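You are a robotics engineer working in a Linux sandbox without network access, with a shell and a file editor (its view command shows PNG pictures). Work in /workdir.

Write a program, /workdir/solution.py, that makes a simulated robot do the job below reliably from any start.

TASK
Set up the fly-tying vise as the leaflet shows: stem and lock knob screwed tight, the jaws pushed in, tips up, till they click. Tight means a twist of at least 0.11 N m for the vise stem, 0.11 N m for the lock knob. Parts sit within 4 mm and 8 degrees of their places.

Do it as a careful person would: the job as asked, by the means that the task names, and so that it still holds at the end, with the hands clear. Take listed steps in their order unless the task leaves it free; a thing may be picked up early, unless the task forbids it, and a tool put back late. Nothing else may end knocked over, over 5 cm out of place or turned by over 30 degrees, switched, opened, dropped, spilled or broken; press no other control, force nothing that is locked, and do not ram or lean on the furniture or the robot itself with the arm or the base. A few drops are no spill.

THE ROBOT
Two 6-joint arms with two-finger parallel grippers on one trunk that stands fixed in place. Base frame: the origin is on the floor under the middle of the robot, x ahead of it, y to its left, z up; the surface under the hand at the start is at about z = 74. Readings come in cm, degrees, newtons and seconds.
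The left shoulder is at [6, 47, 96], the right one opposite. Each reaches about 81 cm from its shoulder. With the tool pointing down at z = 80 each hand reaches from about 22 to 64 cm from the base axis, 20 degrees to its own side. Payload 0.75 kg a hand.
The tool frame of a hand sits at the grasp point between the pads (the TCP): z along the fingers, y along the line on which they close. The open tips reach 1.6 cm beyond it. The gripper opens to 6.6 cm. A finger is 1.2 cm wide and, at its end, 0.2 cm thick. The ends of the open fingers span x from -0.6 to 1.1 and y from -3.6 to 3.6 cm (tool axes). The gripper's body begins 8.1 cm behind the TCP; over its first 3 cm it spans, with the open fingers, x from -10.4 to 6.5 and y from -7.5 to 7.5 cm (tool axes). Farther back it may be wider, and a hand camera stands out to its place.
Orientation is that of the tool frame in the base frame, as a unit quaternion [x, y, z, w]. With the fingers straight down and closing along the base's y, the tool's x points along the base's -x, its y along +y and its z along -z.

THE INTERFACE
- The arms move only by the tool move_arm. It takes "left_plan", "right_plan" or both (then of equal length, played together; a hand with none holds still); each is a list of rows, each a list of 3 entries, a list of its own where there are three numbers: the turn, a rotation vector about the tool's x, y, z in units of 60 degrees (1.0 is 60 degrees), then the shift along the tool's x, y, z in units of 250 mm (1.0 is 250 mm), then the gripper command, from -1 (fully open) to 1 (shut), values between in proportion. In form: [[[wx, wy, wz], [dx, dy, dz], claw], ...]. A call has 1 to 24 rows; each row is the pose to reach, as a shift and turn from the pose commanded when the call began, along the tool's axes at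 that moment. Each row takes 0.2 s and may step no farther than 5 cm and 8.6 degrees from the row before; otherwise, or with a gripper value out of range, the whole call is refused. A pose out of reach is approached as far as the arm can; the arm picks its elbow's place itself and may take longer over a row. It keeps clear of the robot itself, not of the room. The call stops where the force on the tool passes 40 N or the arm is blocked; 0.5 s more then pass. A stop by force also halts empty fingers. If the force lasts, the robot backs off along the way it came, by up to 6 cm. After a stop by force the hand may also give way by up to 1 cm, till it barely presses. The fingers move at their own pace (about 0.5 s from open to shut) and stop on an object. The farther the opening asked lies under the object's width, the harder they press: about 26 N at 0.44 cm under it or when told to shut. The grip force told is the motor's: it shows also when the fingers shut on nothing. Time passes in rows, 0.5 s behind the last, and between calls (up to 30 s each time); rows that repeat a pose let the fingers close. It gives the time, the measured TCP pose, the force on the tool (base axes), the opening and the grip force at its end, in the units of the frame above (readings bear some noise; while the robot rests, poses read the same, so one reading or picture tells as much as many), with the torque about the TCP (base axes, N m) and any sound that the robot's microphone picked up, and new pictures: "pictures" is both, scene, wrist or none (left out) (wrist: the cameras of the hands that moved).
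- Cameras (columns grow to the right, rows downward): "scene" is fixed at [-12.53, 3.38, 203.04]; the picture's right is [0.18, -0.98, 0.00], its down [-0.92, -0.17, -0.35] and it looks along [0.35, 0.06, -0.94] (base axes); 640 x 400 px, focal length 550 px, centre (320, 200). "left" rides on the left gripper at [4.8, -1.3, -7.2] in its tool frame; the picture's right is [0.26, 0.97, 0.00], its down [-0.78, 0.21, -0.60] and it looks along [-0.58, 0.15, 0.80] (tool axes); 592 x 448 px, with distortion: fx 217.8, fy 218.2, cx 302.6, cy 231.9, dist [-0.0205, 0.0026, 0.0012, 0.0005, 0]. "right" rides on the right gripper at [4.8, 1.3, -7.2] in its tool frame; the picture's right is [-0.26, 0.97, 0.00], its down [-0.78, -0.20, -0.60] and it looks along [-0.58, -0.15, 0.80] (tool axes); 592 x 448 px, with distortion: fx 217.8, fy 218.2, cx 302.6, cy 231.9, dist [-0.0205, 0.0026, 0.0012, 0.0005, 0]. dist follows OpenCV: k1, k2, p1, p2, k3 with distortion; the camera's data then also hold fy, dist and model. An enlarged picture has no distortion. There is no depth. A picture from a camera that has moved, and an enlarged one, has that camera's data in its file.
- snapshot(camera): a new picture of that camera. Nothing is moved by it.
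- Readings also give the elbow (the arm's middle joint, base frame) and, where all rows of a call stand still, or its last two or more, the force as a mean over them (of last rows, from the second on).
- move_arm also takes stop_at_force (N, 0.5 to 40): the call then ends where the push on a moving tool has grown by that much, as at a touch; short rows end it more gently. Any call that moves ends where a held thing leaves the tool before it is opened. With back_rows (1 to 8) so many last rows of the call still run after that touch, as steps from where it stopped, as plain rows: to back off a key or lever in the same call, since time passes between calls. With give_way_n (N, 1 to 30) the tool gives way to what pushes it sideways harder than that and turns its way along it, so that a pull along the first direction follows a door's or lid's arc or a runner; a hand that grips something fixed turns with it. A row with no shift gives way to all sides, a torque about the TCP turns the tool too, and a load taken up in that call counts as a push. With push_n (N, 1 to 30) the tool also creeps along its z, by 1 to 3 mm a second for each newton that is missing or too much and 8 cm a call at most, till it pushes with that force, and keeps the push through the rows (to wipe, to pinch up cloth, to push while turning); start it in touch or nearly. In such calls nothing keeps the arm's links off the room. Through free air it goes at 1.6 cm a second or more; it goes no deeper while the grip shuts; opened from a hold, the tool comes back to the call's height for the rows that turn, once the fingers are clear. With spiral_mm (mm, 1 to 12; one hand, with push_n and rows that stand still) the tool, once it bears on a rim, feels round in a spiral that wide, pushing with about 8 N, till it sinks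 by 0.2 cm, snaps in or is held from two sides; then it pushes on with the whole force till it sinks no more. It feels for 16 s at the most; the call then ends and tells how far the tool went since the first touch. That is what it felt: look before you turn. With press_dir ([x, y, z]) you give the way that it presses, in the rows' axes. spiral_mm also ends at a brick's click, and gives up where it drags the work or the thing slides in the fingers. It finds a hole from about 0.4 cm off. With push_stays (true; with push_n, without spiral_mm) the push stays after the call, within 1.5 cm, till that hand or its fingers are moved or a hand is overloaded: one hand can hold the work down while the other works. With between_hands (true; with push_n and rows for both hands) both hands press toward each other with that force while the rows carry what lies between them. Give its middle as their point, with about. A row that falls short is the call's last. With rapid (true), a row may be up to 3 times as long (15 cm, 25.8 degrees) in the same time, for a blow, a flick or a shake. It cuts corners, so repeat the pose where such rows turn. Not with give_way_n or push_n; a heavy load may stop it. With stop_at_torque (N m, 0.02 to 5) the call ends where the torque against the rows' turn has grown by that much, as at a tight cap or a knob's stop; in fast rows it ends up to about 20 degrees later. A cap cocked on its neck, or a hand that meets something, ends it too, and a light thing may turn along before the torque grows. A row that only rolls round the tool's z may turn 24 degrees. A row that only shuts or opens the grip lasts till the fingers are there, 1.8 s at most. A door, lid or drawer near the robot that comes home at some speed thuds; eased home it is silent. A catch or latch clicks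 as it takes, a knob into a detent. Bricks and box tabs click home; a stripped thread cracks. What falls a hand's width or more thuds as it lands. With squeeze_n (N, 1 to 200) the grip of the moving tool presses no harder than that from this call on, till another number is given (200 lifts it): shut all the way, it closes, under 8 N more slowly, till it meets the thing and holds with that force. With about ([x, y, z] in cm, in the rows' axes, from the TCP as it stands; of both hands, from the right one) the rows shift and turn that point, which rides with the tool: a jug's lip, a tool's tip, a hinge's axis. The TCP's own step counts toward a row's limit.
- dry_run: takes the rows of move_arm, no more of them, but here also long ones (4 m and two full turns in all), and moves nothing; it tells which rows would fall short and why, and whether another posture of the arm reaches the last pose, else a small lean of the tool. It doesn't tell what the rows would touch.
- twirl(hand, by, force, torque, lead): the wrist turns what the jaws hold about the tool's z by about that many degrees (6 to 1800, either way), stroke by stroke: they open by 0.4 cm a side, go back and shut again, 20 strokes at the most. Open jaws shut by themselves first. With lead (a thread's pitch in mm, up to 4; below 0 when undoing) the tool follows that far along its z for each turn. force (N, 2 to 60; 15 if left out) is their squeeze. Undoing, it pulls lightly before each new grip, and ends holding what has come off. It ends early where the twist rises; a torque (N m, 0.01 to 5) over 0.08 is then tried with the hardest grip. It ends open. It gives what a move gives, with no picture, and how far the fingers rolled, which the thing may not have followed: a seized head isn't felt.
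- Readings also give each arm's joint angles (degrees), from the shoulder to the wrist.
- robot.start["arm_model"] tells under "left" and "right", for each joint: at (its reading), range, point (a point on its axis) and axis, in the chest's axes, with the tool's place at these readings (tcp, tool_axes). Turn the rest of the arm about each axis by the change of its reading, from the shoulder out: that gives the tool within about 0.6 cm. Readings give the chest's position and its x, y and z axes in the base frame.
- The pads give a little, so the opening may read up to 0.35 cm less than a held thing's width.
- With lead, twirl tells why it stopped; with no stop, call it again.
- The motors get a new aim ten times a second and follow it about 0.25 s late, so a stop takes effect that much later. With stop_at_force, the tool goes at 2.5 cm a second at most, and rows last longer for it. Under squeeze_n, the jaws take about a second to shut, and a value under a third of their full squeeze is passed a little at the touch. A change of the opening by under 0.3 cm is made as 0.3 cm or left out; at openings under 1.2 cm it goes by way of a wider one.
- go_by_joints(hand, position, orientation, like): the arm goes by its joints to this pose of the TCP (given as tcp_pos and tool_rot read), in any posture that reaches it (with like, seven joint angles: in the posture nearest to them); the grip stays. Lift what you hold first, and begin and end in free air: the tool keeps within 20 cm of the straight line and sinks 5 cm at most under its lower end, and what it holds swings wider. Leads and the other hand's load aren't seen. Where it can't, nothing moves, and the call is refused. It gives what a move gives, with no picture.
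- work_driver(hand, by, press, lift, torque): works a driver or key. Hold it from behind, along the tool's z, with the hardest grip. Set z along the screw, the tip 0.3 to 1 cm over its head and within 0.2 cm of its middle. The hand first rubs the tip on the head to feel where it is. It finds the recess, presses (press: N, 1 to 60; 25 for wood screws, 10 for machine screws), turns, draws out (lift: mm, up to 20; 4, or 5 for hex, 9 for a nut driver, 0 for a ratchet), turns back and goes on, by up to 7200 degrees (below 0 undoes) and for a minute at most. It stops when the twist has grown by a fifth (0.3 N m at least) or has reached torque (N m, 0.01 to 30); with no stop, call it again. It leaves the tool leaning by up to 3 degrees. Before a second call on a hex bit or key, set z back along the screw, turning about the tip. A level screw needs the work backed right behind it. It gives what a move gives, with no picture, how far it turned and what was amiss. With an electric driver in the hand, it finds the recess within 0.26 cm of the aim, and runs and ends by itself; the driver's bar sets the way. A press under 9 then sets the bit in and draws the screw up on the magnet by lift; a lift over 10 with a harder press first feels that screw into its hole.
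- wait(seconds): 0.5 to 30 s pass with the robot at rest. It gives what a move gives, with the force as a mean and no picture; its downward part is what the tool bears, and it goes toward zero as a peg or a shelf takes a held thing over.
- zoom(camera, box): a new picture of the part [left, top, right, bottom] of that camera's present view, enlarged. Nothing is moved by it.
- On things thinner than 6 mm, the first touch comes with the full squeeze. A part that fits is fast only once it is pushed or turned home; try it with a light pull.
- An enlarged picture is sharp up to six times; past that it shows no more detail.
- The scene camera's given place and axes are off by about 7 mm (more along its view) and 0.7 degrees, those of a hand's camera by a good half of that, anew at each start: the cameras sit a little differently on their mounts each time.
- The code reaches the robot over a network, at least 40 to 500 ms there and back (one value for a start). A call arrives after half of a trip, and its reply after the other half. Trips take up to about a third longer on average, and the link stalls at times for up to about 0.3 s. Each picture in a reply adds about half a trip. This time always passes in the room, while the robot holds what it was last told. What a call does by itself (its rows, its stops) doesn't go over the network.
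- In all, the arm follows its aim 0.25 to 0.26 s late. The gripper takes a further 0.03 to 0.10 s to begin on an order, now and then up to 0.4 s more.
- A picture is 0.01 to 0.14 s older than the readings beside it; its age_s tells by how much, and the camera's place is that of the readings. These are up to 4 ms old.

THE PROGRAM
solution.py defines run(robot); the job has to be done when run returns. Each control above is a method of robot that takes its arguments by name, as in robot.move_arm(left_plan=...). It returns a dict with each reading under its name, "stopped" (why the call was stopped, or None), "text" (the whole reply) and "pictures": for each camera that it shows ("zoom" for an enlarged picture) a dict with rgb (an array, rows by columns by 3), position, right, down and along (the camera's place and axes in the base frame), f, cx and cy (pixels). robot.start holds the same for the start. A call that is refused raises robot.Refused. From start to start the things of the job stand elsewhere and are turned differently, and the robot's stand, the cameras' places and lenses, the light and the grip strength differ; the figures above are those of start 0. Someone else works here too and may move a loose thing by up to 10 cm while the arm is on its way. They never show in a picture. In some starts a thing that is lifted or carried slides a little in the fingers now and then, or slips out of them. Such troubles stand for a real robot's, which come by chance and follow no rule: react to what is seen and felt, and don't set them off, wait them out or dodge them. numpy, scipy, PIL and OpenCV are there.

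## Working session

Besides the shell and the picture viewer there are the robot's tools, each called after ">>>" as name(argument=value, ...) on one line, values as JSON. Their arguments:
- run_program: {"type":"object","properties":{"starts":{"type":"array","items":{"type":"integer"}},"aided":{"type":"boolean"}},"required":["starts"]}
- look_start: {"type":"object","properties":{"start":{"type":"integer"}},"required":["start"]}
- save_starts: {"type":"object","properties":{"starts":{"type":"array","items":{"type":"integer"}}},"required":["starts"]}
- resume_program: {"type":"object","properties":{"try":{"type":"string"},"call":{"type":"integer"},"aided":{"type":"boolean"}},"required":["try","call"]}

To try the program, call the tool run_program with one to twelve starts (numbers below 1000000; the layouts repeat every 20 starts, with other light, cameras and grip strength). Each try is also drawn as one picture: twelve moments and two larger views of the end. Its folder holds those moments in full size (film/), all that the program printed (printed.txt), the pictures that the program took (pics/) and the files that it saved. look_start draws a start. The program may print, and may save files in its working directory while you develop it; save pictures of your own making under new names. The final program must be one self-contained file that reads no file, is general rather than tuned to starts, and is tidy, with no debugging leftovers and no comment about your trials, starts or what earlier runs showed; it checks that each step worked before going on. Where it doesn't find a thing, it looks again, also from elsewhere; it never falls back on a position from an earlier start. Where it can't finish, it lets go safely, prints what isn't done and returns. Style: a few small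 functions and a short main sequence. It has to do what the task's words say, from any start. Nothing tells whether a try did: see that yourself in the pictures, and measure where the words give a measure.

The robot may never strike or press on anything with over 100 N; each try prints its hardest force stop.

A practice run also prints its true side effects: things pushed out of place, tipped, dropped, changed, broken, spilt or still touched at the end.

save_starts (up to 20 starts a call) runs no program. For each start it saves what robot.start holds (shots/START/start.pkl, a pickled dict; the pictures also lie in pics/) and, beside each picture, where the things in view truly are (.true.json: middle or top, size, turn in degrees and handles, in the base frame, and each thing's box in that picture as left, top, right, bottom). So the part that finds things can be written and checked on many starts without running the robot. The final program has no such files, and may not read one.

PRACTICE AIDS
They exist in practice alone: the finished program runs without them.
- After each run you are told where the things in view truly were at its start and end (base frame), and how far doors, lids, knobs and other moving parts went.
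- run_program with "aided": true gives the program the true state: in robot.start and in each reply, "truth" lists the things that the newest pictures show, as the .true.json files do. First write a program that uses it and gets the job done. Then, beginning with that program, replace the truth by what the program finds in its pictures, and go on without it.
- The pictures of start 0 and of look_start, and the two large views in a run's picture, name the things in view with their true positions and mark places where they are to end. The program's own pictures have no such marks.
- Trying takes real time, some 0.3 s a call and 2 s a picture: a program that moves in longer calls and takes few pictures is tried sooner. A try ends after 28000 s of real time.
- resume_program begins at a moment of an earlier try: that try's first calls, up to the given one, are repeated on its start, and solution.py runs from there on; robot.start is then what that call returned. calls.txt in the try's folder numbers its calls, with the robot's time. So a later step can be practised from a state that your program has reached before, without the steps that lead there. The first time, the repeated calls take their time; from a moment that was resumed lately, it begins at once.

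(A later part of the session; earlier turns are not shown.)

```bash
cd /workdir && cat src/pic.py src/est.py src/world.py
```

```text
# ---------------------------------------------------------------- pictures

PAINTS = ["steel", "wood", "brass", "blue", "green", "black", "white", "brown"]


def colours(rgb):
    """Brightness, redness and yellowness of each pixel, on a log scale."""
    red, green, blue = np.moveaxis(np.log(cv2.GaussianBlur(rgb, (0, 0), 0.9).astype(np.float32) + 8), 2, 0)
    return np.dstack([(red + green + blue) / 3, red - green, green - blue])


def wood_colour(rgb):
    """The table top's colour in a wide view: it is the large bright and yellowish part."""
    pixels = colours(rgb).reshape(-1, 3)
    ranked = pixels[np.argsort(pixels @ [1, 0, 3])]
    rough = np.median(ranked[int(0.8 * len(ranked)):], axis=0)
    return np.median(pixels[(np.abs(pixels - rough) < [0.35, 0.035, 0.05]).all(1)], axis=0)


def paint_map(rgb, wood):
    bright, red, yellow = np.moveaxis(colours(rgb) - wood, 2, 0)
    tests = [yellow > 0.22, (yellow < -0.5) & (red < -0.3), (red < -0.29) & (yellow > red + 0.05),
             bright < np.where(yellow < -0.3, -0.6, -0.9), (yellow < -0.14) & (red < -0.07),
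             (cv2.GaussianBlur(red - yellow / 2, (0, 0), 2) > 0.04) & (bright < -0.08)]
    return np.select(tests, range(2, 8), 1)


def sample(image, pixels):
    pixels = pixels.astype(np.float32)
    layers = [cv2.remap(np.ascontiguousarray(image[..., k:k + 3]), pixels, None, cv2.INTER_LINEAR,
                        borderMode=cv2.BORDER_REPLICATE) for k in range(0, image.shape[2], 3)]
    return np.concatenate(layers, axis=-1)


class Picture:
    """An undistorted picture of a hand's camera, with its paints and edges made ready for matching."""

    def __init__(self, side, data, wood):
        self.side, self.rgb, self.paints = side, data["rgb"], paint_map(data["rgb"], wood)
        self.f, self.centre = data["f"], np.array([data["cx"], data["cy"]]) - 0.5
        self.size, self.eye, self.hands = np.array(self.rgb.shape[1::-1]), side + " camera", {}
        tone = cv2.GaussianBlur(np.log(self.rgb.astype(np.float32) + 30), (0, 0), 0.9)
        self.slopes = np.dstack([cv2.Scharr(tone, -1, dx, 1 - dx, scale=1 / 32) for dx in (1, 0)])
        self.distances = self.edge_distances()

    def edge_distances(self):
        """For each of twelve directions, the distance of every pixel from an edge that faces that way."""
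        gx, gy = np.split(self.slopes, 2, axis=2)
        xx, yy, xy = (gx * gx).mean(2), (gy * gy).mean(2), (gx * gy).mean(2)
        facing, strength = np.arctan2(2 * xy, xx - yy) / 2, np.sqrt(np.hypot(xx - yy, 2 * xy)) * 4000
        ridges = cv2.Canny(*[(strength * f(facing)).astype(np.int16) for f in (np.cos, np.sin)], 50, 90, L2gradient=True)
        apart = [np.abs(wrap(np.degrees(facing) - 15 * k, 180)) for k in range(12)]
        return np.array([cv2.distanceTransform(np.uint8((ridges == 0) | (a > 19)), cv2.DIST_L2, 3) for a in apart])

    def pixels(self, seen):
        return self.centre + self.f * seen[..., :2] / np.maximum(seen[..., 2:], 0.1)

    def ray(self, pixel):
        return np.r_[(pixel - self.centre) / self.f, 1]

    def inside(self, pixels, margin=3):
        return ((pixels > margin) & (pixels < self.size - 1 - margin)).all(-1)

    def cells(self, pixels):
        return tuple(np.clip(pixels[..., k] + 0.5, 0, self.size[k] - 1).astype(int) for k in (1, 0))

    def misfit(self, pixels, normals, paints, slack):
        """How badly outline points fit: by the distance to an edge and by the paint on either side of them."""
        way = np.round(np.degrees(np.arctan2(normals[:, 1], normals[:, 0])) / 15).astype(int) % 12
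        cost = np.minimum(self.distances[(way, *self.cells(pixels))] / (slack + 1.3), 1)
        inner, outer = [self.paints[self.cells(pixels + (k * (slack + 1) * normals.T).T)] == paints for k in (-1, 1)]
        cost += (0.35 - 0.7 * inner + 0.35 * outer) * (paints > 0)
        return np.where(self.inside(pixels, 0), cost, 0.7)

    def crossings(self, pixels, normals, reach):
        """Offsets and weights of the edges that a short line across each outline point meets."""
        steps, tangents = np.arange(-reach - 1, reach + 2), normals[:, ::-1] * [-1, 1]
        lines = pixels[:, None] + steps[:, None] * normals[:, None]
        slopes = sum(sample(self.slopes, lines + k * tangents[:, None]) for k in (-1.5, 0, 1.5)) / 3
        across, along = [norm(slopes[..., :3] * d[:, :1, None] + slopes[..., 3:] * d[:, 1:, None], axis=2)
                         for d in (normals, tangents)]
        before, here, after = across[:, :-2], across[:, 1:-1], across[:, 2:]
        clear = np.maximum(here - 2 * along[:, 1:-1], 0) * (here > before) * (here >= after)
        places = steps[1:-1] + np.clip((after - before) / (2 * (2 * here - before - after) + 1e-9), -1, 1)
        return places, clear ** 2 / (clear ** 2 + 0.025 ** 2) * (0.4 + 0.6 * here / (here.max(1, keepdims=True) + 1e-9))


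# ---------------------------------------------------------------- fitting outlines to pictures

def hidden(points, blockers):
    covered = np.zeros(len(points), bool)
    for pose, solids in blockers:
        back = inv(pose)
        local = apply(back, points)
        for solid in solids:
            covered |= solid.hides(back[:3, 3], local)
    return covered


class Outline:
    """Points on the visible edges of a thing (camera frame), with their outward normals and the paint inside."""

    def __init__(self, picture, seen_as, solids, blockers, count):
        solids = [solid for solid in solids if solid.paint]
        edges, sharp = np.concatenate([s.edges for s in solids]), np.concatenate([s.sharp for s in solids])
        owner = np.repeat(np.arange(len(solids)), [len(s.edges) for s in solids])
        facing = (edges[:, 2:] * (inv(seen_as)[:3, 3] - edges[:, :1])).sum(2) > 0
        ends, rim = apply(seen_as, edges[:, :2]), facing[:, 0] != facing[:, 1]
        runs = np.diff(picture.pixels(ends), axis=1)[:, 0]
        lengths = norm(runs, axis=1) * (rim | facing[:, 0] & sharp) * (ends[..., 2] > 1).all(1) + 1e-9
        marks = np.arange(1, lengths.sum(), np.clip(lengths.sum() / count, 2.5, 8))
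        edge = np.searchsorted(np.cumsum(lengths), marks)
        back = (np.cumsum(lengths)[edge] - marks) / lengths[edge]
        self.points = ends[edge, 1] + back[:, None] * (ends[edge, 0] - ends[edge, 1])
        self.picture, self.origin, self.pixels = picture, seen_as[:3, 3], picture.pixels(self.points)
        normals = runs[edge, ::-1] * [-1, 1] / lengths[edge, None]
        middles = picture.pixels(apply(seen_as, [s.centre for s in solids]))[owner[edge]]
        self.normals = normals * np.sign(((self.pixels - middles) * normals).sum(1) + 1e-9)[:, None]
        self.paints = np.array([PAINTS.index(s.paint) for s in solids])[owner[edge]] * rim[edge]
        self.groups, self.scales = 2 * owner[edge] + rim[edge], picture.f / self.points[:, 2]
        self.keep(~hidden(self.points, [(seen_as, solids)]))
        whole = len(self.points)
        self.keep(picture.inside(self.pixels))
        self.keep(~hidden(self.points, blockers))
        self.shown = len(self.points) / max(whole, 1)

    def keep(self, which):
        for name in "points", "pixels", "normals", "paints", "groups", "scales":
            setattr(self, name, getattr(self, name)[which])
        return self

    def thinned(self, count):
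        return copy.copy(self).keep(slice(None, None, len(self.points) // count + 1))

    def slopes(self):
        """How the pixels move with a twist of the thing in the camera frame."""
        by_shift = np.zeros((len(self.points), 2, 3))
        by_shift[:, :, :2], by_shift[:, :, 2] = np.eye(2), -self.points[:, :2] / self.points[:, 2:]
        by_shift *= self.scales[:, None, None]
        return np.concatenate([by_shift, np.cross((self.points - self.origin)[:, None], by_shift)], axis=2)

    def misfit(self, pixels, slack):
        return self.picture.misfit(pixels, self.normals, self.paints, np.hypot(slack, 0.03 * self.scales)).mean(-1)


def search(outline, slope, rng):
    """The step, in standard deviations, that lays an outline best on the picture."""
    slopes = outline.slopes() @ slope
    across = np.einsum("ni,nij->nj", outline.normals, slopes)
    swing, ways = [a[:6] for a in np.linalg.svd(across / np.sqrt(len(across)), full_matrices=False)[1:]]
    best, slack = np.zeros((1, 6)), max(swing[0], 1.6)
    for count in (3000, 1500, 1000, 800, 800, 800):
        spread = np.minimum(slack / (swing + 1e-9), 1) * (1.3 if len(best) == 1 else 0.8)
        tries = np.vstack([best, best[rng.integers(len(best), size=count)] + rng.normal(size=(count, 6)) * spread])
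        slack = max(slack * 0.45, 1.2)
        cost = outline.misfit(outline.pixels + np.moveaxis(slopes @ ways.T @ tries.T, 2, 0), slack)
        best = tries[np.argsort(cost + 0.005 * (tries ** 2).sum(1))[:count // 40]]
        if slack == 1.2 and count < 1500:
            break
    return best[0] @ ways


def refine(outline, slope, so_far, reach):
    """Fits an outline to the edges near it. Gives a further step and the covariance then left."""
    noise, size = np.hypot(0.45, 0.015 * outline.scales), len(so_far)
    ways = np.c_[outline.normals, np.full(len(noise), 1.5)] * 0.7 * noise[:, None]
    flaws = [ways * (outline.groups == group)[:, None] for group in set(outline.groups)]
    rows = np.hstack([np.einsum("ni,nij->nj", outline.normals, outline.slopes()) @ slope, *flaws])
    places, weights = outline.picture.crossings(outline.pixels, outline.normals, reach)
    worth, step = min(1, 50 / len(rows)), np.zeros(rows.shape[1])
    so_far = np.r_[so_far, step[size:]]
    for blur in np.linspace(reach / 3, 0, 6).tolist() + [0, 0]:
        match = weights * np.exp(-0.5 * ((places - (rows @ step)[:, None]) / (1.3 * noise[:, None] + blur)) ** 2)
        trust = match.sum(1) / (match.sum(1) + 0.15)
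        weighted = rows.T * (worth * trust / noise ** 2)
        information = weighted @ rows + np.eye(len(step))
        step = np.linalg.solve(information, weighted @ ((match * places).sum(1) / (match.sum(1) + 1e-12)) - so_far)
    return step[:size], inv(information)[:size, :size]
# ---------------------------------------------------------------- what the robot believes

def doubt(cm, degrees, cm_z=None, degrees_z=None):
    """Standard deviations for a twist."""
    return np.r_[cm, cm, cm if cm_z is None else cm_z,
                 np.radians([degrees, degrees, degrees if degrees_z is None else degrees_z])]


# How a thing may move unnoticed, by what it is in touch with.
STRAYS = {"table": doubt(0.35, 0, 0, 4), "pedestal": doubt(0.03, 0.4, 0.4, 6), "hand": np.array([0.2, 0.05, 0.2, 0.02, 0.1, 0.02])}


class Belief:
    """A Kalman filter over named poses and parameter vectors."""

    def __init__(self):
        self.value, self.span, self.cov = {}, {}, np.zeros((0, 0))

    def reset(self, name, value, spread):
        """Gives an entry a new value with these standard deviations, unrelated to all other entries."""
        if name not in self.span:
            self.span[name] = slice(len(self.cov), len(self.cov) + len(spread))
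            self.cov = np.pad(self.cov, (0, len(spread)))
        self.value[name] = value
        self.cov[self.span[name]] = self.cov[:, self.span[name]] = 0
        self.loosen(name, spread)

    def loosen(self, name, spread, pivot=None):
        """Adds doubt to an entry; a pose may have turned about a pivot in its parent's frame."""
        root = np.diag(spread)
        if pivot is not None:
            root[:3, 3:] = np.cross(root[3:, 3:], self.value[name][:3, 3] - pivot).T
        self.cov[self.span[name], self.span[name]] += root @ root.T

    def moved(self, step):
        return {name: nudge(v, step[self.span[name]]) if v.ndim == 2 else v + step[self.span[name]]
                for name, v in self.value.items()}

    def slope(self, pose_of, names):
        """How the twist of a pose worked out from the named entries changes with all entries."""
        now, slope = pose_of(self.value), np.zeros((6, len(self.cov)))
        for name in names:
            v, span = self.value[name], self.span[name]
            for k, step in enumerate(np.eye(span.stop - span.start) * 1e-4):
                changed = {**self.value, name: nudge(v, step) if v.ndim == 2 else v + step}
                slope[:, span.start + k] = offset(now, pose_of(changed)) / 1e-4
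        return slope

    def root(self):
        powers, ways = np.linalg.eigh(self.cov)
        return ways * np.sqrt(np.maximum(powers, 0))

    def fork(self):
        twin = copy.copy(self)
        twin.__dict__ = {key: copy.copy(item) for key, item in self.__dict__.items()}
        return twin


class World(Belief):
    """The poses of all things and the errors of both arms, kept up to date from pictures."""

    def __init__(self):
        super().__init__()
        self.parent, self.joints, self.shapes = {"table": None}, {}, dict(SHAPES)
        self.reset("table", shift(z=TABLE_HEIGHT), doubt(0, 0, 0.2))

    def add_hand(self, side, mount):
        self.reset(side, np.zeros(6), np.zeros(6))
        self.reset(side + " errors", np.zeros(12), [1.5, 2.0, 2.0, 3.5, 2.5, 3.0, 0, 0.5, 0.7, 2.0, 2.0, 0])
        self.reset(side + " camera", mount, doubt(0.3, 0.45))
        self.parent[side + " camera"] = side

    def hand_read(self, side, joints, gap):
        """Takes a new reading; what the error model misses is allowed to change with the distance moved."""
        keep = np.exp(-np.abs(joints - self.joints.get(side, np.inf)).max() / 25)
        self.value[side] = self.value[side] * keep
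        self.cov[self.span[side]] *= keep
        self.cov[:, self.span[side]] *= keep
        self.loosen(side, doubt(0.2, 0.4) * np.sqrt(1 - keep ** 2))
        self.joints[side], self.shapes[side] = joints, fingers(round(gap, 2)) + HAND_BODY[:3]

    def joint_errors(self, side, joints, value=None):
        errors = (value or self.value)[side + " errors"]
        return errors[:6] + errors[6:] * leverage(side, joints)

    def pose(self, name, value=None):
        value = value or self.value
        if name in self.joints:
            joints = self.joints[name]
            return nudge(hand_pose(name, joints + self.joint_errors(name, joints, value)), value[name])
        return self.pose(self.parent[name], value) @ value[name] if self.parent[name] else value[name]

    def chain(self, name):
        """The entries that a pose depends on."""
        if name in self.joints:
            return {name, name + " errors"}
        return {name} | (self.chain(self.parent[name]) if self.parent[name] else set())

    def put(self, name, pose, spread, parent="table", pivot=None):
        """Says where a thing is (base frame), how well that is known, and what it moves with from now on."""
        back = inv(self.pose(parent))
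        self.reset(name, back @ pose, np.zeros(6))
        self.loosen(name, spread, None if pivot is None else apply(back, pivot))
        self.parent[name] = parent

    def attach(self, name, parent, source=None):
        """Lets a thing, or a new copy of the source's pose, move with another from now on."""
        if source:
            self.reset(name, np.eye(4), np.zeros(6))
        shared = np.eye(len(self.cov))
        self.value[name], shared[self.span[name]] = self.relative(source or name, parent)
        self.parent[name], self.cov = parent, shared @ self.cov @ shared.T

    def things(self):
        return [name for name in self.shapes if self.knows(name)]

    def knows(self, name):
        return name in (None, *self.joints) or name in self.parent and self.knows(self.parent[name])

    def riders(self, name):
        """The things that move with this one."""
        return [other for other in self.things() if other != name and name in self.chain(other)]

    def obstacles(self, ignored):
        return [(self.pose(name), self.shapes[name]) for name in self.things() if name not in ignored]

    def height_at(self, spot):
        """The height of what a thing would rest on at this spot."""
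        tops = [top for name, top in (("stem board", BOARD), ("jaws board", BOARD), ("pedestal", PLATE))
                if name in self.parent
                and SHAPES[name][0].gap(apply(inv(self.pose(name)), spot) * [1, 1, 0] + 0.4 * Z) < 0]
        return self.pose("table")[2, 3] + max(tops, default=0)

    def scene(self, picture, value=None):
        """All things as that camera sees them."""
        eye = inv(self.pose(picture.eye, value))
        return {name: (eye @ self.pose(name, value), self.shapes[name]) for name in self.things()} | picture.hands

    def keep(self, picture, name):
        """Lets a picture be used after the hands have moved on."""
        picture.hands = {side: seen for side, seen in self.scene(picture).items() if side in self.joints}
        self.attach(name, "table", picture.eye)
        picture.eye = name

    def outline(self, picture, name, value=None):
        scene = self.scene(picture, value)
        return Outline(picture, *scene[name], scene.values(), 250)

    def relative(self, name, parent):
        """The pose of one thing in another's frame, and how it changes with all entries."""
        def pose_of(value):
            return inv(self.pose(parent, value)) @ self.pose(name, value)
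        return pose_of(self.value), self.slope(pose_of, self.chain(name) | self.chain(parent))

    def tie(self, picture, name):
        """A thing put where a picture shows it shares that camera's errors along the table."""
        slopes = (self.outline(picture, name).slopes() @ self.relative(name, picture.eye)[1]).reshape(-1, len(self.cov))
        own, shared = self.span[name].start + np.array([0, 1, 5]), np.eye(len(self.cov))
        shared[own] = 2 * shared[own] - np.linalg.lstsq(slopes[:, own], slopes, rcond=None)[0]
        self.cov = shared @ self.cov @ shared.T

    def fit(self, picture, name, worst=0.45):
        """Fits a thing to a picture just taken, and learns from it if it fits. Gives the misfit, None if out of view."""
        outline, root = self.outline(picture, name), self.root()
        if len(outline.points) < 15:
            return None
        slope = self.relative(name, picture.eye)[1] @ root
        steps = search(outline.thinned(120), slope, np.random.default_rng(0))
        for reach in (7, 4, 3):
            outline = self.outline(picture, name, self.moved(root @ steps))
            if len(outline.points) < 15:
                return None
            step, left = refine(outline, slope, steps, reach)
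            steps = steps + step
        misfit = outline.misfit(outline.pixels + outline.slopes() @ slope @ step, 1.5) + 0.004 * steps @ steps
        if misfit < worst:
            self.value, self.cov = self.moved(root @ steps), root @ left @ root.T
        return misfit

    def track(self, picture, name):
        """Like fit, but also tries whether the thing has slipped or been pushed. Tells whether it fitted."""
        parent, trials = self.parent[name], []
        for stray in 0, 1, 3:
            trial = self.fork()
            trial.loosen(name, stray * STRAYS.get(parent, STRAYS["hand"]), np.zeros(3) if parent in HANDED else None)
            trial.loosen(picture.side, stray * doubt(0.25, 0.4) * (parent != picture.side))
            misfit = trial.fit(picture, name)
            if misfit is not None and misfit < 0.45:
                trials.append((misfit + 0.05 * np.sqrt(stray), trial))
                if misfit < 0.12 + 0.2 * stray:
                    break
        if trials:
            self.__dict__ = min(trials, key=lambda trial: trial[0])[1].__dict__
        return bool(trials)
```

```bash
cd /workdir && cat src/find.py exp/devlib.py exp/all1.py exp/jaws1.py lg.sh
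```

```text
# ---------------------------------------------------------------- finding things

ANY_WAY = range(0, 360, 15)
# For each thing: the ways it may rest, how far it may lean there, and which ways it may point.
RESTS = {"pedestal": ([UPRIGHT], 0, ANY_WAY), "stem board": ([UPRIGHT], 0, ANY_WAY),
         "jaws board": ([UPRIGHT], 0, range(0, 180, 15)), "leaflet": ([UPRIGHT], 0, range(-48, 49, 8)),
         "head": ([UPRIGHT, UPSIDE_DOWN, ON_SIDE[1]], 2, ANY_WAY), "jaws": ([shift(z=1), UPRIGHT, *ON_SIDE], 2, ANY_WAY),
         "dish": ([UPRIGHT, UPSIDE_DOWN], 3, ANY_WAY), "cradle": ([turn(Y, 3), *ON_SIDE], 4, ANY_WAY),
         "sleeve": ([UPRIGHT, LYING], 6, ANY_WAY), "knob": ([UPRIGHT, UPSIDE_DOWN, LYING], 14, ANY_WAY),
         "stem": ([shift(z=0.2), turn(Y, 92)], 1.5, ANY_WAY)}
ROUND = ("sleeve", "knob", "stem")


def blobs(world, picture, name):
    """Patches of a thing's paint that known things don't explain: how badly sized each is, and its ray."""
    solid, eye = SHAPES[name][name == "stem"], world.pose(picture.eye)
    mask = np.uint8(picture.paints == PAINTS.index(solid.paint.replace("steel", "white")))
    for pose, pieces in world.scene(picture).values():
        for piece in pieces:
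            seen = apply(pose, piece.points)
            if piece.paint not in {None, "brown", "green"} - {solid.paint} and seen[:, 2].min() > 1:
                rim = cv2.convexHull(picture.pixels(seen).astype(np.int32))
                cv2.polylines(cv2.fillConvexPoly(mask, rim, 0), [rim], True, 0, 5)
    _, _, sizes, middles = cv2.connectedComponentsWithStats(cv2.morphologyEx(mask, cv2.MORPH_OPEN, np.ones((3, 3))))
    for box, middle in zip(sizes[1:], middles[1:]):
        ray = picture.ray(middle)
        depth = (world.pose("table")[2, 3] + solid.centre[2] - eye[2, 3]) / (eye[2, :3] @ ray)
        share = box[4] * (depth / picture.f) ** 2 * norm(ray) ** -1 / (solid.hull.area / 4)
        spot, cut = apply(eye, depth * ray), not picture.inside(np.array([box[:2], box[:2] + box[2:4]]), 0).all()
        if depth > 0 and 18 < spot[0] < 90 and -45 < spot[1] < 65 and 0.12 < share < 4:
            yield abs(np.log(share)) + 0.5 * cut + depth / 60, picture, spot


def guesses(world, name, picture, spot):
    """Rough poses for a thing seen at a spot, each with its misfit."""
    eye, solids, (rests, _, yaws) = world.pose(picture.eye), SHAPES[name], RESTS[name]
    key, ray = solids[name == "stem"], spot - eye[:3, 3]
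    reach = np.linspace(-0.5, 0.5, 11) * key.radius
    shifts = np.array(list(itertools.product(reach, reach, [0])))
    blockers = [(pose, pieces[:4]) for pose, pieces in [world.scene(picture)[picture.side]]]
    for rest in rests:
        rest = shift(z=world.height_at(spot) - (CORNERS[name] @ rest[2, :3]).min()) @ rest
        middle = apply(rest, key.centre)
        at = eye[:3, 3] + ray * (middle[2] - eye[2, 3]) / ray[2]
        for yaw in [0] if name in ROUND and abs(rest[2, 2]) > 0.9 else yaws:
            pose = frame(at) @ turn(Z, yaw) @ frame(-middle) @ rest
            outline = Outline(picture, inv(eye) @ pose, solids, blockers, 70).thinned(70)
            if outline.shown > 0.25:
                cm = 0.05 * key.radius + 0.1 * norm(apply(eye, outline.points) - at, axis=1)
                moved = picture.pixels(outline.points + (shifts @ eye[:3, :3])[:, None])
                misfits = outline.misfit(moved, cm * picture.f / outline.points[:, 2])
                yield misfits.min(), picture, frame(shifts[misfits.argmin()]) @ pose, at


def evidence(world, pictures, name):
    """Fits a thing to each of the pictures that shows it. Gives how much they speak for it."""
    total = 0
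    for picture in pictures:
        shown = world.outline(picture, name).shown
        misfit = world.fit(picture, name) if shown > 0.25 else None
        total += 0 if misfit is None else shown * max(0.45 - misfit, -0.25)
        if total < 0 and picture is pictures[0]:
            break
    return total


def stem_guesses(world, name, picture):
    """Rough poses for a part that may be on the vise, each with its misfit."""
    (place, way, run), scene = PLACES[name], world.scene(picture)
    host = HOSTS[name]
    yaws = [0] if name in ROUND or name == "jaws" else ANY_WAY
    for pose in products([place], [frame(-way * short) for short in np.arange(0, run, 0.7)], spun(np.eye(4), yaws)):
        outline = Outline(picture, scene[host][0] @ pose, SHAPES[name], [scene[picture.side]], 70).thinned(70)
        if outline.shown > 0.4:
            yield outline.misfit(outline.pixels, 0.5 * outline.scales), picture, world.pose(host) @ pose, None


def discover(world, pictures, name, on_vise=False):
    """Looks for a thing all over some pictures, and learns its pose if it is found."""
    blank, spots = world.fork(), []
    blank.parent.pop(name, None)
    for _, picture, spot in sorted((b for p in pictures for b in blobs(blank, p, name)), key=lambda b: b[0]):
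        if sum(norm(spot - other) < 2 + SHAPES[name][0].radius for _, other in spots) < 2 + (name == "leaflet"):
            spots.append((picture, spot))
    rough = sorted((guess for spot in spots[:7] for guess in guesses(blank, name, *spot)), key=lambda guess: guess[0])
    if on_vise:
        rough[:0] = sorted(stem_guesses(blank, name, pictures[-1]), key=lambda guess: guess[0])[:2]
    lean, trials = RESTS[name][1], []
    for _, picture, pose, pivot in rough[:14]:
        tried = any(support > 0.3 and distance(pose, trial.pose(name)) < 2.5 for support, trial in trials)
        if len(trials) < 6 + 2 * on_vise and not tried:
            trial = blank.fork()
            if pivot is None:
                trial.put(name, pose, doubt(0.3 if name == "jaws" else 0.05, 1.5, 0.4, 7), "pedestal")
            else:
                trial.put(name, pose, doubt(0.25 + 0.1 * SHAPES[name][0].radius, lean, 0.3 * (lean > 0), 7), pivot=pivot)
                trial.tie(picture, name)
            trials.append((evidence(trial, sorted(pictures, key=lambda p: p is not picture), name), trial))
    support, best = max(trials, key=lambda trial: trial[0], default=(0, None))
    log('discover', name, [round(float(s), 2) for s, _ in trials], best and (best.parent[name], err(np.eye(4), best.pose(name))), truth(name))  #dev
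    if support > 0.12:
        world.__dict__ = best.__dict__


def take_stock(world, pictures, on_vise=None):
    """Checks the things on the table against some pictures, and looks for those that are missing."""
    for name in sorted(RESTS, key=lambda name: name == on_vise):
        if name not in world.parent:
            discover(world, pictures, name, name == on_vise and world.knows(HOSTS.get(name, "")))
        elif world.parent[name] == "table":
            trial, showing = world.fork(), [p for p in pictures if world.outline(p, name).shown > 0.6]
            trial.loosen(name, STRAYS["table"])
            if showing and evidence(trial, showing, name) < 0.08:
                discover(world, pictures, name)
import pickle, time, sys, os
np.set_printoptions(precision=2, suppress=True, linewidth=200)
T0=time.time(); CALLS=[0]; LAST={}
def log(*a): 
    with open('log.txt','a') as f: print('[%d %.0fs]'%(CALLS[0],LAST.get('time_s',0)),*a,file=f)
class Logged:
    def __init__(self,robot): self._r=robot; self.start=robot.start; self.Refused=robot.Refused; LAST.update(robot.start)
    def __getattr__(self,name):
        def call(**k):
            CALLS[0]+=1
            r=getattr(self._r,name)(**k); LAST.update(r); TRUE.update(truth(*NAMES.values()))
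            if name not in('zoom',):
                known=('time_s','left_','right_','chest')
                extra=[l for l in r['text'].split('\n') if not l.startswith(known) and 'joints allow' not in l and 'stops so far' not in l and not l.startswith('truth')]
                if r.get('stopped') or extra: log('   !',name,r.get('stopped'),extra)
            return r
        return call
NAMES={'vise pedestal':'pedestal','vise stem board':'stem board','vise jaws board':'jaws board','leaflet':'leaflet','clippings dish':'dish','spacer sleeve':'sleeve','bobbin cradle':'cradle','rotary head':'head','vise stem':'stem','lock knob':'knob','vise jaws':'jaws'}
def truth(*names):
    T=LAST.get('truth') or []
    if isinstance(T,dict): T=T.get('things',[])
    return {NAMES.get(t['name']):(t['centre'],t.get('yaw'),t.get('tilt')) for t in T if NAMES.get(t['name']) in names}
def draw(W,pic,k=1.5):
    im=cv2.resize(pic.rgb,None,fx=k,fy=k,interpolation=cv2.INTER_CUBIC)
    for n in W.things():
        if any(s.paint for s in W.shapes[n]):
            for u in W.outline(pic,n).pixels: cv2.circle(im,tuple(int(x) for x in np.round((u+0.5)*k-0.5)),1,(255,0,0),-1)
    return im
_look,_picture,_fit=Arm.look,Arm.picture,World.fit; FITS={}; PIC=[None]
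def picture(self,points):
    PIC[0]=_picture(self,points); return PIC[0]
def fit(self,picture,name,worst=0.45):
    r=_fit(self,picture,name,worst)
    if r is not None: FITS[name]=FITS.get(name,'')+' %.2f'%r
    return r
def state(W): return dict(W.__dict__,shapes=None)
def look(self,name,*spots,**k):
    FITS.clear(); W=self.world; before=inv(self.pose)@W.pose(name); keep=copy.deepcopy(state(W)); r=_look(self,name,*spots,**k); p=PIC[0]
    log('look',self.side,name,' |'.join(k+v for k,v in FITS.items()),'moved',offset(before,inv(self.pose)@W.pose(name))*np.repeat([1,57.3],3))
    cv2.imwrite('L%03d_%s_%s.jpg'%(CALLS[0],self.side[0],name),draw(W,p)[...,::-1])
    pickle.dump((keep,state(W),{a.side:a.gap for a in (self,self.other)},self.side,self.wood,dict(rgb=p.rgb,f=p.f,cx=p.centre[0]+.5,cy=p.centre[1]+.5)),open('L%03d.pkl'%CALLS[0],'wb'))
    return r
Arm.look,Arm.picture,World.fit=look,picture,fit
def checkpoint(arms,tag):
    log('CHECKPOINT',tag)
    pickle.dump((CALLS[0],state(arms[0].world),[{k:v for k,v in a.__dict__.items() if k not in('robot','world','other','latest')} for a in arms]),open('ck_%s.pkl'%tag,'wb'))
def restore(robot,path):
    CALLS[0],w,aa=pickle.load(open(path,'rb')); W=World(); W.__dict__.update(w,shapes=dict(SHAPES)); arms=[Arm.__new__(Arm) for _ in aa]
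    for a,d,o in zip(arms,aa,arms[::-1]): a.__dict__.update(d,robot=robot,world=W,other=o); W.hand_read(a.side,a.joints,a.gap)
    return arms
def setup(robot):
    W=World(); arms=[Arm(robot,W,s) for s in HANDED]; arms[0].other,arms[1].other=arms[::-1]
    return arms
def err(a,b): return offset(a,b)*np.repeat([1,57.3],3)
def rel(W,n,p='pedestal'): return err(np.eye(4),inv(W.pose(p))@W.pose(n))

TRUE={}
def true_rel(*names):
    """truth of parts in the true pedestal frame (centre, yaw, tilt)"""
    if 'pedestal' not in TRUE: return ''
    c,yaw,_=TRUE['pedestal']; P=frame([c[0],c[1],74])@turn(Z,yaw+PYAW)@shift(-4); out=' TRUE ped (%.1f %.1f %.1f; %s)'%(*c,yaw)
    for n in names:
        if n in TRUE and n!='pedestal': out+=' %s %s yaw %s tilt %s'%(n,apply(inv(P),TRUE[n][0]),None if TRUE[n][1] is None else round(wrap(TRUE[n][1]-yaw-PYAW)),TRUE[n][2])
    return out
PYAW=180
REC=[]; _play=Arm.play
def play(self,commands,**k):
    r=_play(self,commands,**k)
    if not r['stopped'] and 'push_n' not in k: REC.append((self.side,self.aim.copy(),self.joints.copy(),r[self.side+'_contact_force'],r[self.side+'_wrist_torque']))
    return r
Arm.play=play
def dump(): pickle.dump(REC,open('rec.pkl','wb'))
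def run(robot):
    arms=setup(robot)
    survey(arms,list(RESTS)); checkpoint(arms,'survey')
    for name in list(PLACES)[:-1]: install(arms,name)
    checkpoint(arms,'jaws')
def run(robot):
    arms=restore(robot,'/workdir/runs/023_start1/ck_jaws.pkl'); W=arms[0].world; L,R=arms
    for a in arms: a.travel(PARKED)
    W.value['dish']=shift(z=4.6)@turn(Z,20); W.value['cradle']=shift(z=13.1)@turn(Z,-16); W.value['knob']=shift(z=18.55)
    for _ in range(3):
        try: fetch(arms,'jaws'); break
        except Trouble as t: log(t,L.gap); recover(arms,'jaws')
    checkpoint(arms,'held')
    arm=L; name='jaws'; place,way,run=PLACES[name]
    arm.travel(hand_for(arm,name,place_of(W,name,run+2.5)))
    watch(arm.other,place_of(W,name,run+.4)[:3,3])
    for looker in R,L: looker.look('jaws','head','pedestal')
    log(rel(W,'head'),true_rel('head'))
    checkpoint(arms,'near')
    mate(arm,name); checkpoint(arms,'in')
    ax=place_of(W,name)[:3,:3]@way
    for f in 3,3,3,3:
        d=sunk(W,name)
        arm.creep([hand_for(arm,name,place_of(W,name,max(0,run-d-.5)))]*8,[1.5]*7+[0],f*ax); inspect(arm,name)
        log('push',f,miss(W,name),LAST['left_contact_force'],true_rel(name,'head'))
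        if sunk(W,name)>1.65: break
    c,g,_=choose(R,'sleeve',W.pose('sleeve'),*only(W.pose('sleeve'))); log('holder',c,g)
    approach(R,'sleeve',g); R.set_gap(0); R.rest(); hp=R.pose; log('held',R.gap,true_rel(name,'head'))
    jp=hand_for(arm,name,place_of(W,name))
    for f in range(6,31,2):
        R.creep([hp]*4,np.zeros(4),-1.25*f*ax); fr=LAST['right_contact_force']
        r=L.creep([jp]*6,[1.5]*5+[0],f*ax); L.look(name,'head',at=W.pose(name)[:3,3],margin=4)
        log('push',f,miss(W,name),LAST['left_contact_force'],fr,'L',err(jp,L.pose),'R',err(hp,R.pose),'in hand',W.value[name][:3,3],true_rel(name,'head'))
        if 'click' in r['text']: log(r['text'],list(r)); break
    for g in np.arange(f-4,0,-4).tolist()+[0]:
        L.creep([jp]*3,np.zeros(3),g*ax); R.creep([hp]*3,np.zeros(3),-1.25*g*ax)
    let_go(L,name,'head',doubt(.1,1)); R.set_gap(3.4); R.rest(); R.slide(R.pose@shift(z=-7)); R.look('jaws','head')
    log('end',miss(W,name),true_rel(name,'head','dish','cradle'))
#!/bin/sh
# lg.sh RUN [from-pattern]
grep -v '] look ' runs/$1/log.txt | grep -v 'twist -\?0.0[0-9]\|CHECKPOINT.*_\(held\|in\)x\|square \[\|stops so far: [0-9]*, the hardest at [0-9]* N.\]$' | sed -n "/${2:-.}/,\$p" | cut -c1-${W:-230}
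```

```bash
cd /workdir && ls runs && ./lg.sh 023_start1 | cut -c1-210 | head -170
```

```text
002_start6
003_start6
004_start11
004_start14
004_start6
005_start11
005_start12
006_start11
006_start6
007_start0
007_start10
007_start13
007_start14
007_start17
007_start18
007_start2
007_start3
007_start4
007_start5
007_start7
007_start9
008_start20
008_start21
008_start22
008_start23
008_start24
008_start25
008_start27
008_start29
008_start33
008_start34
008_start36
008_start37
009_start17
009_start6
010_start17
010_start6
011_start6
012_start10
012_start6
013_start10
013_start6
014_start10
014_start6
015_start10
015_start6
016_start6
017_start17
018_start17
019_start1
019_start17
020_start1
020_start19
021_start19
022_start1
022_start19
023_start1
023_start19
024_start1
025_start1
026_start1
026_start21
027_start1
027_start21
028_start1
029_start1
030_start1
031_start1
032_start1
032_start21
[19 16s] discover pedestal [2.07, 2.09, 2.11, 2.09, 1.41, 1.43] ('table', array([40.43, 10.37, 74.  ,  0.  ,  0.  , 82.06])) {'pedestal': ([40.5, 14.0, 75.4], -98.0, 0)}
[19 16s] discover stem board [0.68, 0.52, -0.06, -0.07, -0.1, -0.0] ('table', array([ 40.66,  -9.92,  74.05,   0.  ,   0.  , -87.74])) {'stem board': ([40.3, -9.9, 75.0], -88.0, 0)}
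[19 16s] discover jaws board [1.46, -0.07, -0.07, -0.07, -0.07, -0.07] ('table', array([38.26, 41.5 , 74.08, -0.  , -0.  , 95.99])) {'jaws board': ([38.1, 41.6, 74.9], -84.0, 0)}
[19 16s] discover leaflet [1.3, 1.34, 1.41, 0.27, -0.02, 0.8] ('table', array([57.24, 13.35, 74.06,  0.  , -0.  ,  0.35])) {'leaflet': ([66.6, 13.6, 87.3], -90.0, 0)}
[19 16s] discover head [0.45, 0.88, 0.39, -0.01, -0.38, -0.04] ('table', array([36.15, -6.68, 74.62, -0.69, -0.35, 92.65])) {'head': ([37.0, -6.9, 75.9], 77.0, 90)}
[19 16s] discover jaws [0.67, -0.14, -0.23, -0.05, -0.56, -0.18] ('table', array([45.12, 37.03, 76.49, -0.55, -1.26, 96.28])) {'jaws': ([44.2, 41.6, 77.2], 77.0, 90)}
[19 16s] discover dish [0.97, 1.12, 0.51, 0.38, 0.33] ('table', array([ 36.04,  39.9 ,  74.67,   0.24,   0.53, -63.  ])) {'dish': ([37.4, 36.7, 75.8], 117.0, 0)}
[19 16s] discover cradle [0.85, -0.58, -0.41, 0.0, 0.01, 0.02] ('table', array([ 51.72,  32.3 ,  73.82,  -0.2 ,   5.47, -79.96])) {'cradle': ([52.6, 26.3, 76.1], 100.0, 4)}
[19 16s] discover sleeve [0.27, 0.33, -0.42, -0.0, -0.02, 0.02] ('table', array([ 34.65,  -0.02,  73.51,  -7.55,   1.57, -18.15])) {'sleeve': ([34.5, 0.9, 77.2], -72.0, 0)}
[19 16s] discover knob [2.89, 0.32, 1.73, 1.08, 0.44, 1.74] ('table', array([45.57, -1.76, 74.74, -0.67, -3.6 ,  1.6 ])) {'knob': ([45.1, -1.4, 75.5], -99.0, 0)}
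[19 16s] discover stem [0.56, -0.07, -0.02, -0.2, -0.2, -0.15] ('table', array([ 45.05, -15.09,  74.95,  -0.01,   0.11,   2.19])) {'stem': ([44.5, -14.8, 83.8], -88.0, 0)}
[19 16s] CHECKPOINT survey
[19 16s] CHECKPOINT stem_1
[21 36s] plan stem right 1.20 [ 0.14 -0.08  6.61] tilt 34
[29 49s] grip stem 1.12 [ 3.9  -0.07  5.26]
[31 50s] CHECKPOINT stem_2
[41 64s] peck stem [-0.31  0.32  0.27  0.21  0.    0.53] sunk -1.00 trim [0. 0. 0.] [-2.1, -4.1, 8.8]  TRUE ped (40.4 14.0 75.4; -98.0) stem [-0.04  0.04 11.1 ] yaw -92 tilt 0
[49 74s] peck stem [ 0.2   0.07  0.45  0.07 -0.41  0.06] sunk 0.05 trim [ 0.08 -0.08  0.  ] [-3.0, -3.0, 2.0]  TRUE ped (40.4 13.8 75.4; -99.0) stem [ 0.37 -0.07 11.6 ] yaw -92 tilt 1
[52 77s] peck stem [ 0.83 -0.3   0.44  0.38 -0.51  0.48] sunk -1.00 trim [ 0.08 -0.08  0.  ] [-0.4, -0.9, 2.4]  TRUE ped (40.4 13.8 75.4; -99.0) stem [ 0.81 -0.3  11.6 ] yaw -91 tilt 0
[58 84s] peck stem [-0.27  0.46  0.58  0.08 -0.47  0.33] sunk -1.00 trim [-0.02 -0.    0.  ] [-1.8, -2.2, 2.1]  TRUE ped (40.4 13.8 75.4; -99.0) stem [-0.01  0.38 11.6 ] yaw -92 tilt 0
[64 91s] peck stem [-0.25  0.06  0.11 -0.13 -0.43  1.21] sunk 0.39 trim [ 0.05 -0.1   0.  ] [-4.0, -8.1, 7.9]  TRUE ped (40.4 13.8 75.4; -99.0) stem [ 0.04  0.08 11.1 ] yaw -92 tilt 0
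[64 91s] CHECKPOINT stem_in
[67 95s] CHECKPOINT stem_3
[82 120s] straddle [-0.06 -0.01 -0.08  0.07 -0.06  0.01] [-0.   -0.03 -0.07 -0.2   0.06  0.8 ]  TRUE ped (40.4 13.8 75.4; -99.0) stem [ 0.04  0.08 11.1 ] yaw -92 tilt 0
[82 120s] CHECKPOINT stem_straddled
[136 186s] turn 1438 twist 0.19 idle 0.02 lag -1.0 gap 0.73 z 92.68
[141 188s] tight stem hand yaw 5.2 [-0.01 -0.01  1.69  0.   -0.01  3.98]  TRUE ped (40.4 13.8 75.4; -99.0) stem [ 0.04  0.08 10.6 ] yaw -86 tilt 0
[141 188s] CHECKPOINT dish_1
[141 188s] plan dish left 1.72 [ 0.89 -0.24  1.72] tilt -42
[149 202s] grip dish 2.05 [-0.32 -0.12  1.74]
[151 203s] CHECKPOINT dish_2
[162 222s] peck dish [ 0.13  0.23 13.65  0.44 -0.36 -0.1 ] sunk 1.15 trim [0. 0. 0.] [0.4, 0.3, 0.1]  TRUE ped (40.4 13.8 75.4; -99.0) dish [ 3.85  0.28 19.3 ] yaw -180 tilt 1
[162 222s] CHECKPOINT dish_in
[163 227s] guide dish [ 0.14  0.05  8.82  0.62 -0.16  0.36] [0.6, -1.8, 1.3]
[164 231s] guide dish [ 0.12  0.09  4.    0.37 -0.    0.1 ] [1.1, -0.6, 2.4]
[169 235s] laid dish [-0.05  0.   -0.1   0.06  2.83  2.04]  TRUE ped (40.4 13.8 75.4; -99.0) dish [3.77 0.17 5.5 ] yaw -178 tilt 2
[169 235s] CHECKPOINT dish_3
[169 235s] CHECKPOINT sleeve_1
[169 235s] plan sleeve left 0.74 [0.16 0.04 4.11] tilt 34
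[177 251s] grip sleeve 1.68 [2.32 0.1  3.26]
[179 252s] CHECKPOINT sleeve_2
[189 269s] peck sleeve [-0.29  0.27 11.73  0.03 -0.03  0.23] sunk 1.07 trim [0. 0. 0.] [1.0, 0.7, 2.1]  TRUE ped (40.4 13.8 75.4; -99.0) sleeve [ 0.1  -0.31 21.6 ] yaw 95 tilt 0
[189 269s] CHECKPOINT sleeve_in
[190 274s] guide sleeve [ 0.17 -0.04  5.37 -0.67 -0.3   0.41] [-4.7, 3.4, 4.2]
[191 278s] guide sleeve [ 0.18 -0.03 -0.27 -0.25 -0.18 -0.29] [-1.9, 2.3, 3.5]
[194 279s] lay sleeve [-0.06 -0.01 -0.2  -0.23 -0.34 -0.4 ] [-2.3, 0.8, 4.0]  TRUE ped (40.4 13.8 75.4; -99.0) sleeve [-0.04 -0.03  9.9 ] yaw 90 tilt 0
[198 284s] laid sleeve [-0.07  0.01 -0.06  0.03 -0.51  0.16]  TRUE ped (40.4 13.8 75.4; -99.0) sleeve [ 0.05 -0.02  9.9 ] yaw 90 tilt 0
[198 284s] CHECKPOINT sleeve_3
[198 284s] CHECKPOINT cradle_1
[198 284s] plan cradle left 1.31 [0.17 0.1  2.15] tilt 0
[207 299s] grip cradle 2.08 [0.18 0.1  1.85]
[209 300s] CHECKPOINT cradle_2
[220 318s] peck cradle [-0.1  -0.02  5.11  0.55 -0.19  1.11] sunk 1.19 trim [0. 0. 0.] [-0.9, 2.0, 0.5]  TRUE ped (40.4 13.8 75.4; -99.0) cradle [ 4.06 -4.24 20.7 ] yaw 133 tilt 0
[220 318s] CHECKPOINT cradle_in
[221 323s] guide cradle [ 0.04 -0.05 -0.04 -0.59 -0.33  0.22] [-0.6, 0.7, 8.7]
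[224 324s] lay cradle [-0.07 -0.03  0.04 -0.37 -0.09  2.42] [-0.5, 1.1, 9.1]  TRUE ped (40.4 13.8 75.4; -99.0) cradle [ 4.08 -4.34 15.6 ] yaw 132 tilt 1
[225 328s] guide cradle [-0.03  0.    0.   -0.61 -0.22  0.34] [-2.9, 3.9, 10.2]
[227 328s] lay cradle [-0.08 -0.06  0.07 -1.12  0.44  0.3 ] [-2.9, 3.9, 10.2]  TRUE ped (40.4 13.8 75.4; -99.0) cradle [ 3.91 -4.57 15.6 ] yaw 130 tilt 1
[231 333s] laid cradle [-0.04  0.01  0.01 -0.77  2.12  0.12]  TRUE ped (40.4 13.8 75.4; -99.0) cradle [ 3.91 -4.57 15.3 ] yaw 130 tilt 2
[231 333s] CHECKPOINT cradle_3
[231 333s] CHECKPOINT head_1
[231 333s] plan head left 1.65 [ 0.59 -0.    2.23] tilt 24
[240 350s] grip head 2.34 [ 0.67 -0.03  2.23]
[242 351s] CHECKPOINT head_2
[252 366s] peck head [-0.01 -0.22  1.98 -0.14 -0.09  0.7 ] sunk 1.02 trim [0. 0. 0.] [-0.1, 0.2, 0.1]  TRUE ped (40.4 13.8 75.4; -99.0) head [-0.34 -1.4  19.4 ] yaw 174 tilt 89
[252 366s] CHECKPOINT head_in
[253 369s] guide head [-0.21 -0.11  1.77 -1.06  1.58  0.43] [-6.1, 8.3, 22.1]
[256 371s] lay head [-0.01 -0.09  1.8  -0.33 -2.04  0.76] [-7.9, 7.5, 22.1]  TRUE ped (40.4 13.8 75.4; -99.0) head [-0.53 -1.43 19.3 ] yaw 169 tilt 87
[257 375s] guide head [-0.37 -0.1   1.75 -0.69  1.72  0.63] [-8.9, 9.7, 25.1]
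[259 375s] lay head [-0.02 -0.1   1.71 -1.05 -4.28 -0.09] [-8.9, 9.7, 25.1]  TRUE ped (40.2 13.7 75.5; -98.0) head [-0.61 -1.66 19.3 ] yaw 167 tilt 86
[260 380s] guide head [-0.63  0.09  1.63 -0.36  1.98 -0.08] [-9.0, 9.5, 23.3]
[262 380s] lay head [ 0.   -0.09  1.8  -1.28 -4.24 -3.19] [-9.0, 9.5, 23.3]  TRUE ped (39.7 13.3 75.5; -93.0) head [-0.73 -1.55 19.3 ] yaw 169 tilt 84
[263 385s] guide head [-0.98  0.27  1.73 -0.2   1.97 -0.15] [-9.7, 8.8, 23.7]
[265 385s] lay head [-0.1  -0.05  1.8  -0.17 -4.05 -5.96] [-9.7, 8.8, 23.7]  TRUE ped (39.1 12.9 75.6; -88.0) head [-1.05 -1.42 19.3 ] yaw 173 tilt 84
[266 390s] guide head [-0.83  0.32  1.86 -0.68  1.72 -0.47] [-8.1, 8.1, 14.6]
[270 393s] laid head [-0.05  0.63 -0.02  0.98  1.42 10.3 ]  TRUE ped (38.3 12.2 75.4; -80.0) head [-0.29 -1.28 17.4 ] yaw -12 tilt 90
[270 393s] CHECKPOINT head_3
[270 393s] plan head left 0.23 [0.1  0.   1.14] tilt 12
[278 407s] grip head 2.34 [0.03 0.08 1.02]
[279 408s] guide head [ 0.01  0.09 -0.1   0.33  0.3   0.45] [-4.5, 4.7, 2.1]
[283 413s] lay head [-0.04  0.01 -0.06  0.    0.55  1.46] [-5.6, 5.6, 2.2]  TRUE ped (38.3 12.1 75.4; -80.0) head [-0.3  -1.37 17.4 ] yaw 132 tilt 90
[287 418s] laid head [ 0.04 -0.05 -0.12  0.74  1.19  2.13]  TRUE ped (38.3 12.1 75.4; -80.0) head [-0.3  -1.37 17.4 ] yaw -12 tilt 90
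[287 418s] CHECKPOINT head_4
[287 418s] CHECKPOINT knob_1
[287 418s] plan knob right 1.70 [-0.46 -0.12  2.07] tilt 34
[298 438s] grip knob 2.28 [ 0.99 -0.15  2.  ]
[300 439s] CHECKPOINT knob_2
[310 454s] peck knob [ 0.07  0.28  0.36  0.1  -0.89  0.41] sunk 0.04 trim [0. 0. 0.] [-0.5, -0.5, 8.8]  TRUE ped (38.3 12.1 75.4; -80.0) knob [ 0.27  0.15 20.2 ] yaw -159 tilt 1
[313 458s] peck knob [ 0.08  0.3   0.36 -1.37  0.77 -0.23] sunk 0.04 trim [0. 0. 0.] [-1.5, -0.4, 12.2]  TRUE ped (38.3 12.1 75.4; -80.0) knob [ 0.35  0.03 20.1 ] yaw -159 tilt 1
[319 465s] peck knob [-0.01  0.03  0.03  0.07 -0.06  0.19] sunk 0.37 trim [-0.02 -0.08  0.  ] [-0.1, 0.0, 6.0]  TRUE ped (38.3 12.1 75.4; -80.0) knob [ 0.04 -0.01 19.9 ] yaw -158 tilt 0
[319 465s] CHECKPOINT knob_in
[322 470s] CHECKPOINT knob_3
[337 495s] straddle [-0.12  0.32 -0.43  0.68  0.82  0.15] [-0.02 -0.1  -0.53 -0.39  0.14  0.4 ]  TRUE ped (38.3 12.1 75.4; -80.0) knob [ 0.04 -0.01 19.9 ] yaw -158 tilt 0
[337 495s] CHECKPOINT knob_straddled
[343 500s] TROUBLE the grip on the knob missed
[356 517s] discover jaws [-0.02, -0.03, 0.0, -0.19, 0.13, 0.0] ('table', array([45.41, 37.93, 75.72,  0.21, -0.69, 96.62])) {'jaws': ([44.2, 41.6, 77.2], 76.0, 90)}
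[356 517s] discover knob [-0.02, -0.05, -0.15, -0.1, -0.15, -0.09, -0.08, -0.04] ('pedestal', array([ 39.46,   8.31,  92.96,  -0.  ,  -0.  , 100.25])) {'knob': ([39.0, 8.2, 93.9], -51.0, 0)}
[376 539s] discover knob [0.36, -0.25, -0.06, -1.17, -0.15, -0.18, -0.23, -1.41] ('pedestal', array([39.43,  8.33, 93.02,  1.32, -1.47, 98.28])) {'knob': ([39.0, 8.2, 93.9], -51.0, 0)}
[376 539s] CHECKPOINT knob_5
[386 554s] straddle [ 0.08 -0.09  0.    0.09  0.17  0.19] [-0.02 -0.02 -0.07 -1.23 -0.87 -0.06]  TRUE ped (38.2 12.1 75.4; -80.0) knob [ 0.02 -0.11 19.9 ] yaw -151 tilt 0
[386 554s] CHECKPOINT knob_straddled
[395 565s]    ! move_arm stopped in row 10 (right hand): the arm was blocked; the commanded pose is now the measured one ['stops so far: 1', 'stopped in row 10 (right hand): the arm was blocked; the commanded p
[395 565s] TROUBLE the left arm was stopped: stopped in row 10 (right hand): the arm was blocked; the commanded pose is now the measured one
[396 566s]    ! move_arm None ['stops so far: 1']
[397 567s]    ! move_arm None ['stops so far: 1']
[398 568s]    ! move_arm None ['stops so far: 1']
[399 569s]    ! move_arm None ['stops so far: 1']
[400 570s]    ! move_arm None ['stops so far: 1']
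[401 571s]    ! move_arm None ['stops so far: 1']
[402 574s]    ! move_arm None ['stops so far: 1']
[403 575s]    ! move_arm None ['stops so far: 1']
[405 576s]    ! move_arm None ['stops so far: 1']
[407 579s]    ! move_arm None ['stops so far: 1']
[408 582s]    ! move_arm None ['stops so far: 1']
[409 582s] discover pedestal [0.49, -0.03, -0.12, -0.03, 0.25, -0.11] ('table', array([38.06,  5.92, 73.99,  0.  , -0.  , 83.44])) {'pedestal': ([38.2, 9.8, 75.4], -97.0, 0)}
[409 582s] discover knob [0.46, -0.0, -0.17, -0.35, -0.04, -0.12, -0.04, -0.05] ('pedestal', array([38.09,  5.97, 92.94,  0.15, -0.91, 83.59])) {'knob': ([37.7, 5.8, 93.9], -72.0, 0)}
[409 582s] CHECKPOINT knob_7
[410 586s]    ! move_arm None ['stops so far: 1']
[412 587s]    ! move_arm None ['stops so far: 1']
[413 590s]    ! move_arm None ['stops so far: 1']
[415 592s]    ! move_arm None ['stops so far: 1']
[416 593s]    ! move_arm None ['stops so far: 1']
[417 595s]    ! move_arm None ['stops so far: 1']
[418 597s]    ! move_arm None ['stops so far: 1']
[420 599s]    ! move_arm None ['stops so far: 1']
[420 599s] straddle [ 0.06 -0.05 -0.11 -0.25 -0.12 -0.35] [ 0.02  0.   -0.04 -0.51 -0.11  0.48]  TRUE ped (38.2 9.8 75.4; -97.0) knob [-0.03  0.01 19.9 ] yaw -155 tilt 0
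[420 599s] CHECKPOINT knob_straddled
[421 600s]    ! move_arm None ['stops so far: 1']
[422 601s]    ! move_arm None ['stops so far: 1']
[423 602s]    ! move_arm None ['stops so far: 1']
[424 602s]    ! move_arm None ['stops so far: 1']
[425 603s]    ! move_arm None ['stops so far: 1']
[426 604s]    ! move_arm None ['stops so far: 1']
[427 606s]    ! move_arm None ['stops so far: 1']
[428 608s]    ! move_arm None ['stops so far: 1']
[429 611s]    ! move_arm None ['stops so far: 1']
[430 612s]    ! move_arm None ['stops so far: 1']
[431 613s]    ! move_arm None ['stops so far: 1']
[432 616s]    ! move_arm None ['stops so far: 1']
[433 617s]    ! move_arm None ['stops so far: 1']
[434 620s]    ! move_arm None ['stops so far: 1']
[435 621s]    ! move_arm None ['stops so far: 1']
[436 622s]    ! move_arm None ['stops so far: 1']
[437 625s]    ! move_arm None ['stops so far: 1']
[438 626s]    ! move_arm None ['stops so far: 1']
[439 629s]    ! move_arm None ['stops so far: 1']
[440 630s]    ! move_arm None ['stops so far: 1']
[441 631s]    ! move_arm None ['stops so far: 1']
[442 632s]    ! move_arm None ['stops so far: 1']
[443 633s]    ! move_arm None ['stops so far: 1']
[444 634s]    ! move_arm None ['stops so far: 1']
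[445 635s]    ! move_arm None ['stops so far: 1']
[446 636s]    ! move_arm None ['stops so far: 1']
[447 637s]    ! move_arm None ['stops so far: 1']
[448 638s]    ! move_arm None ['stops so far: 1']
[449 641s]    ! move_arm None ['stops so far: 1']
[450 642s]    ! move_arm None ['stops so far: 1']
[451 643s]    ! move_arm None ['stops so far: 1']
[452 644s]    ! move_arm None ['stops so far: 1']
[453 645s]    ! move_arm None ['stops so far: 1']
[454 646s]    ! move_arm None ['stops so far: 1']
[455 646s]    ! move_arm None ['stops so far: 1']
[456 647s]    ! move_arm None ['stops so far: 1']
[457 648s]    ! move_arm None ['stops so far: 1']
[458 649s]    ! move_arm None ['stops so far: 1']
[459 650s]    ! move_arm None ['stops so far: 1']
[460 651s]    ! move_arm None ['stops so far: 1']
[461 652s]    ! move_arm None ['stops so far: 1']
[462 654s]    ! move_arm None ['stops so far: 1']
[463 657s]    ! move_arm None ['stops so far: 1']
```

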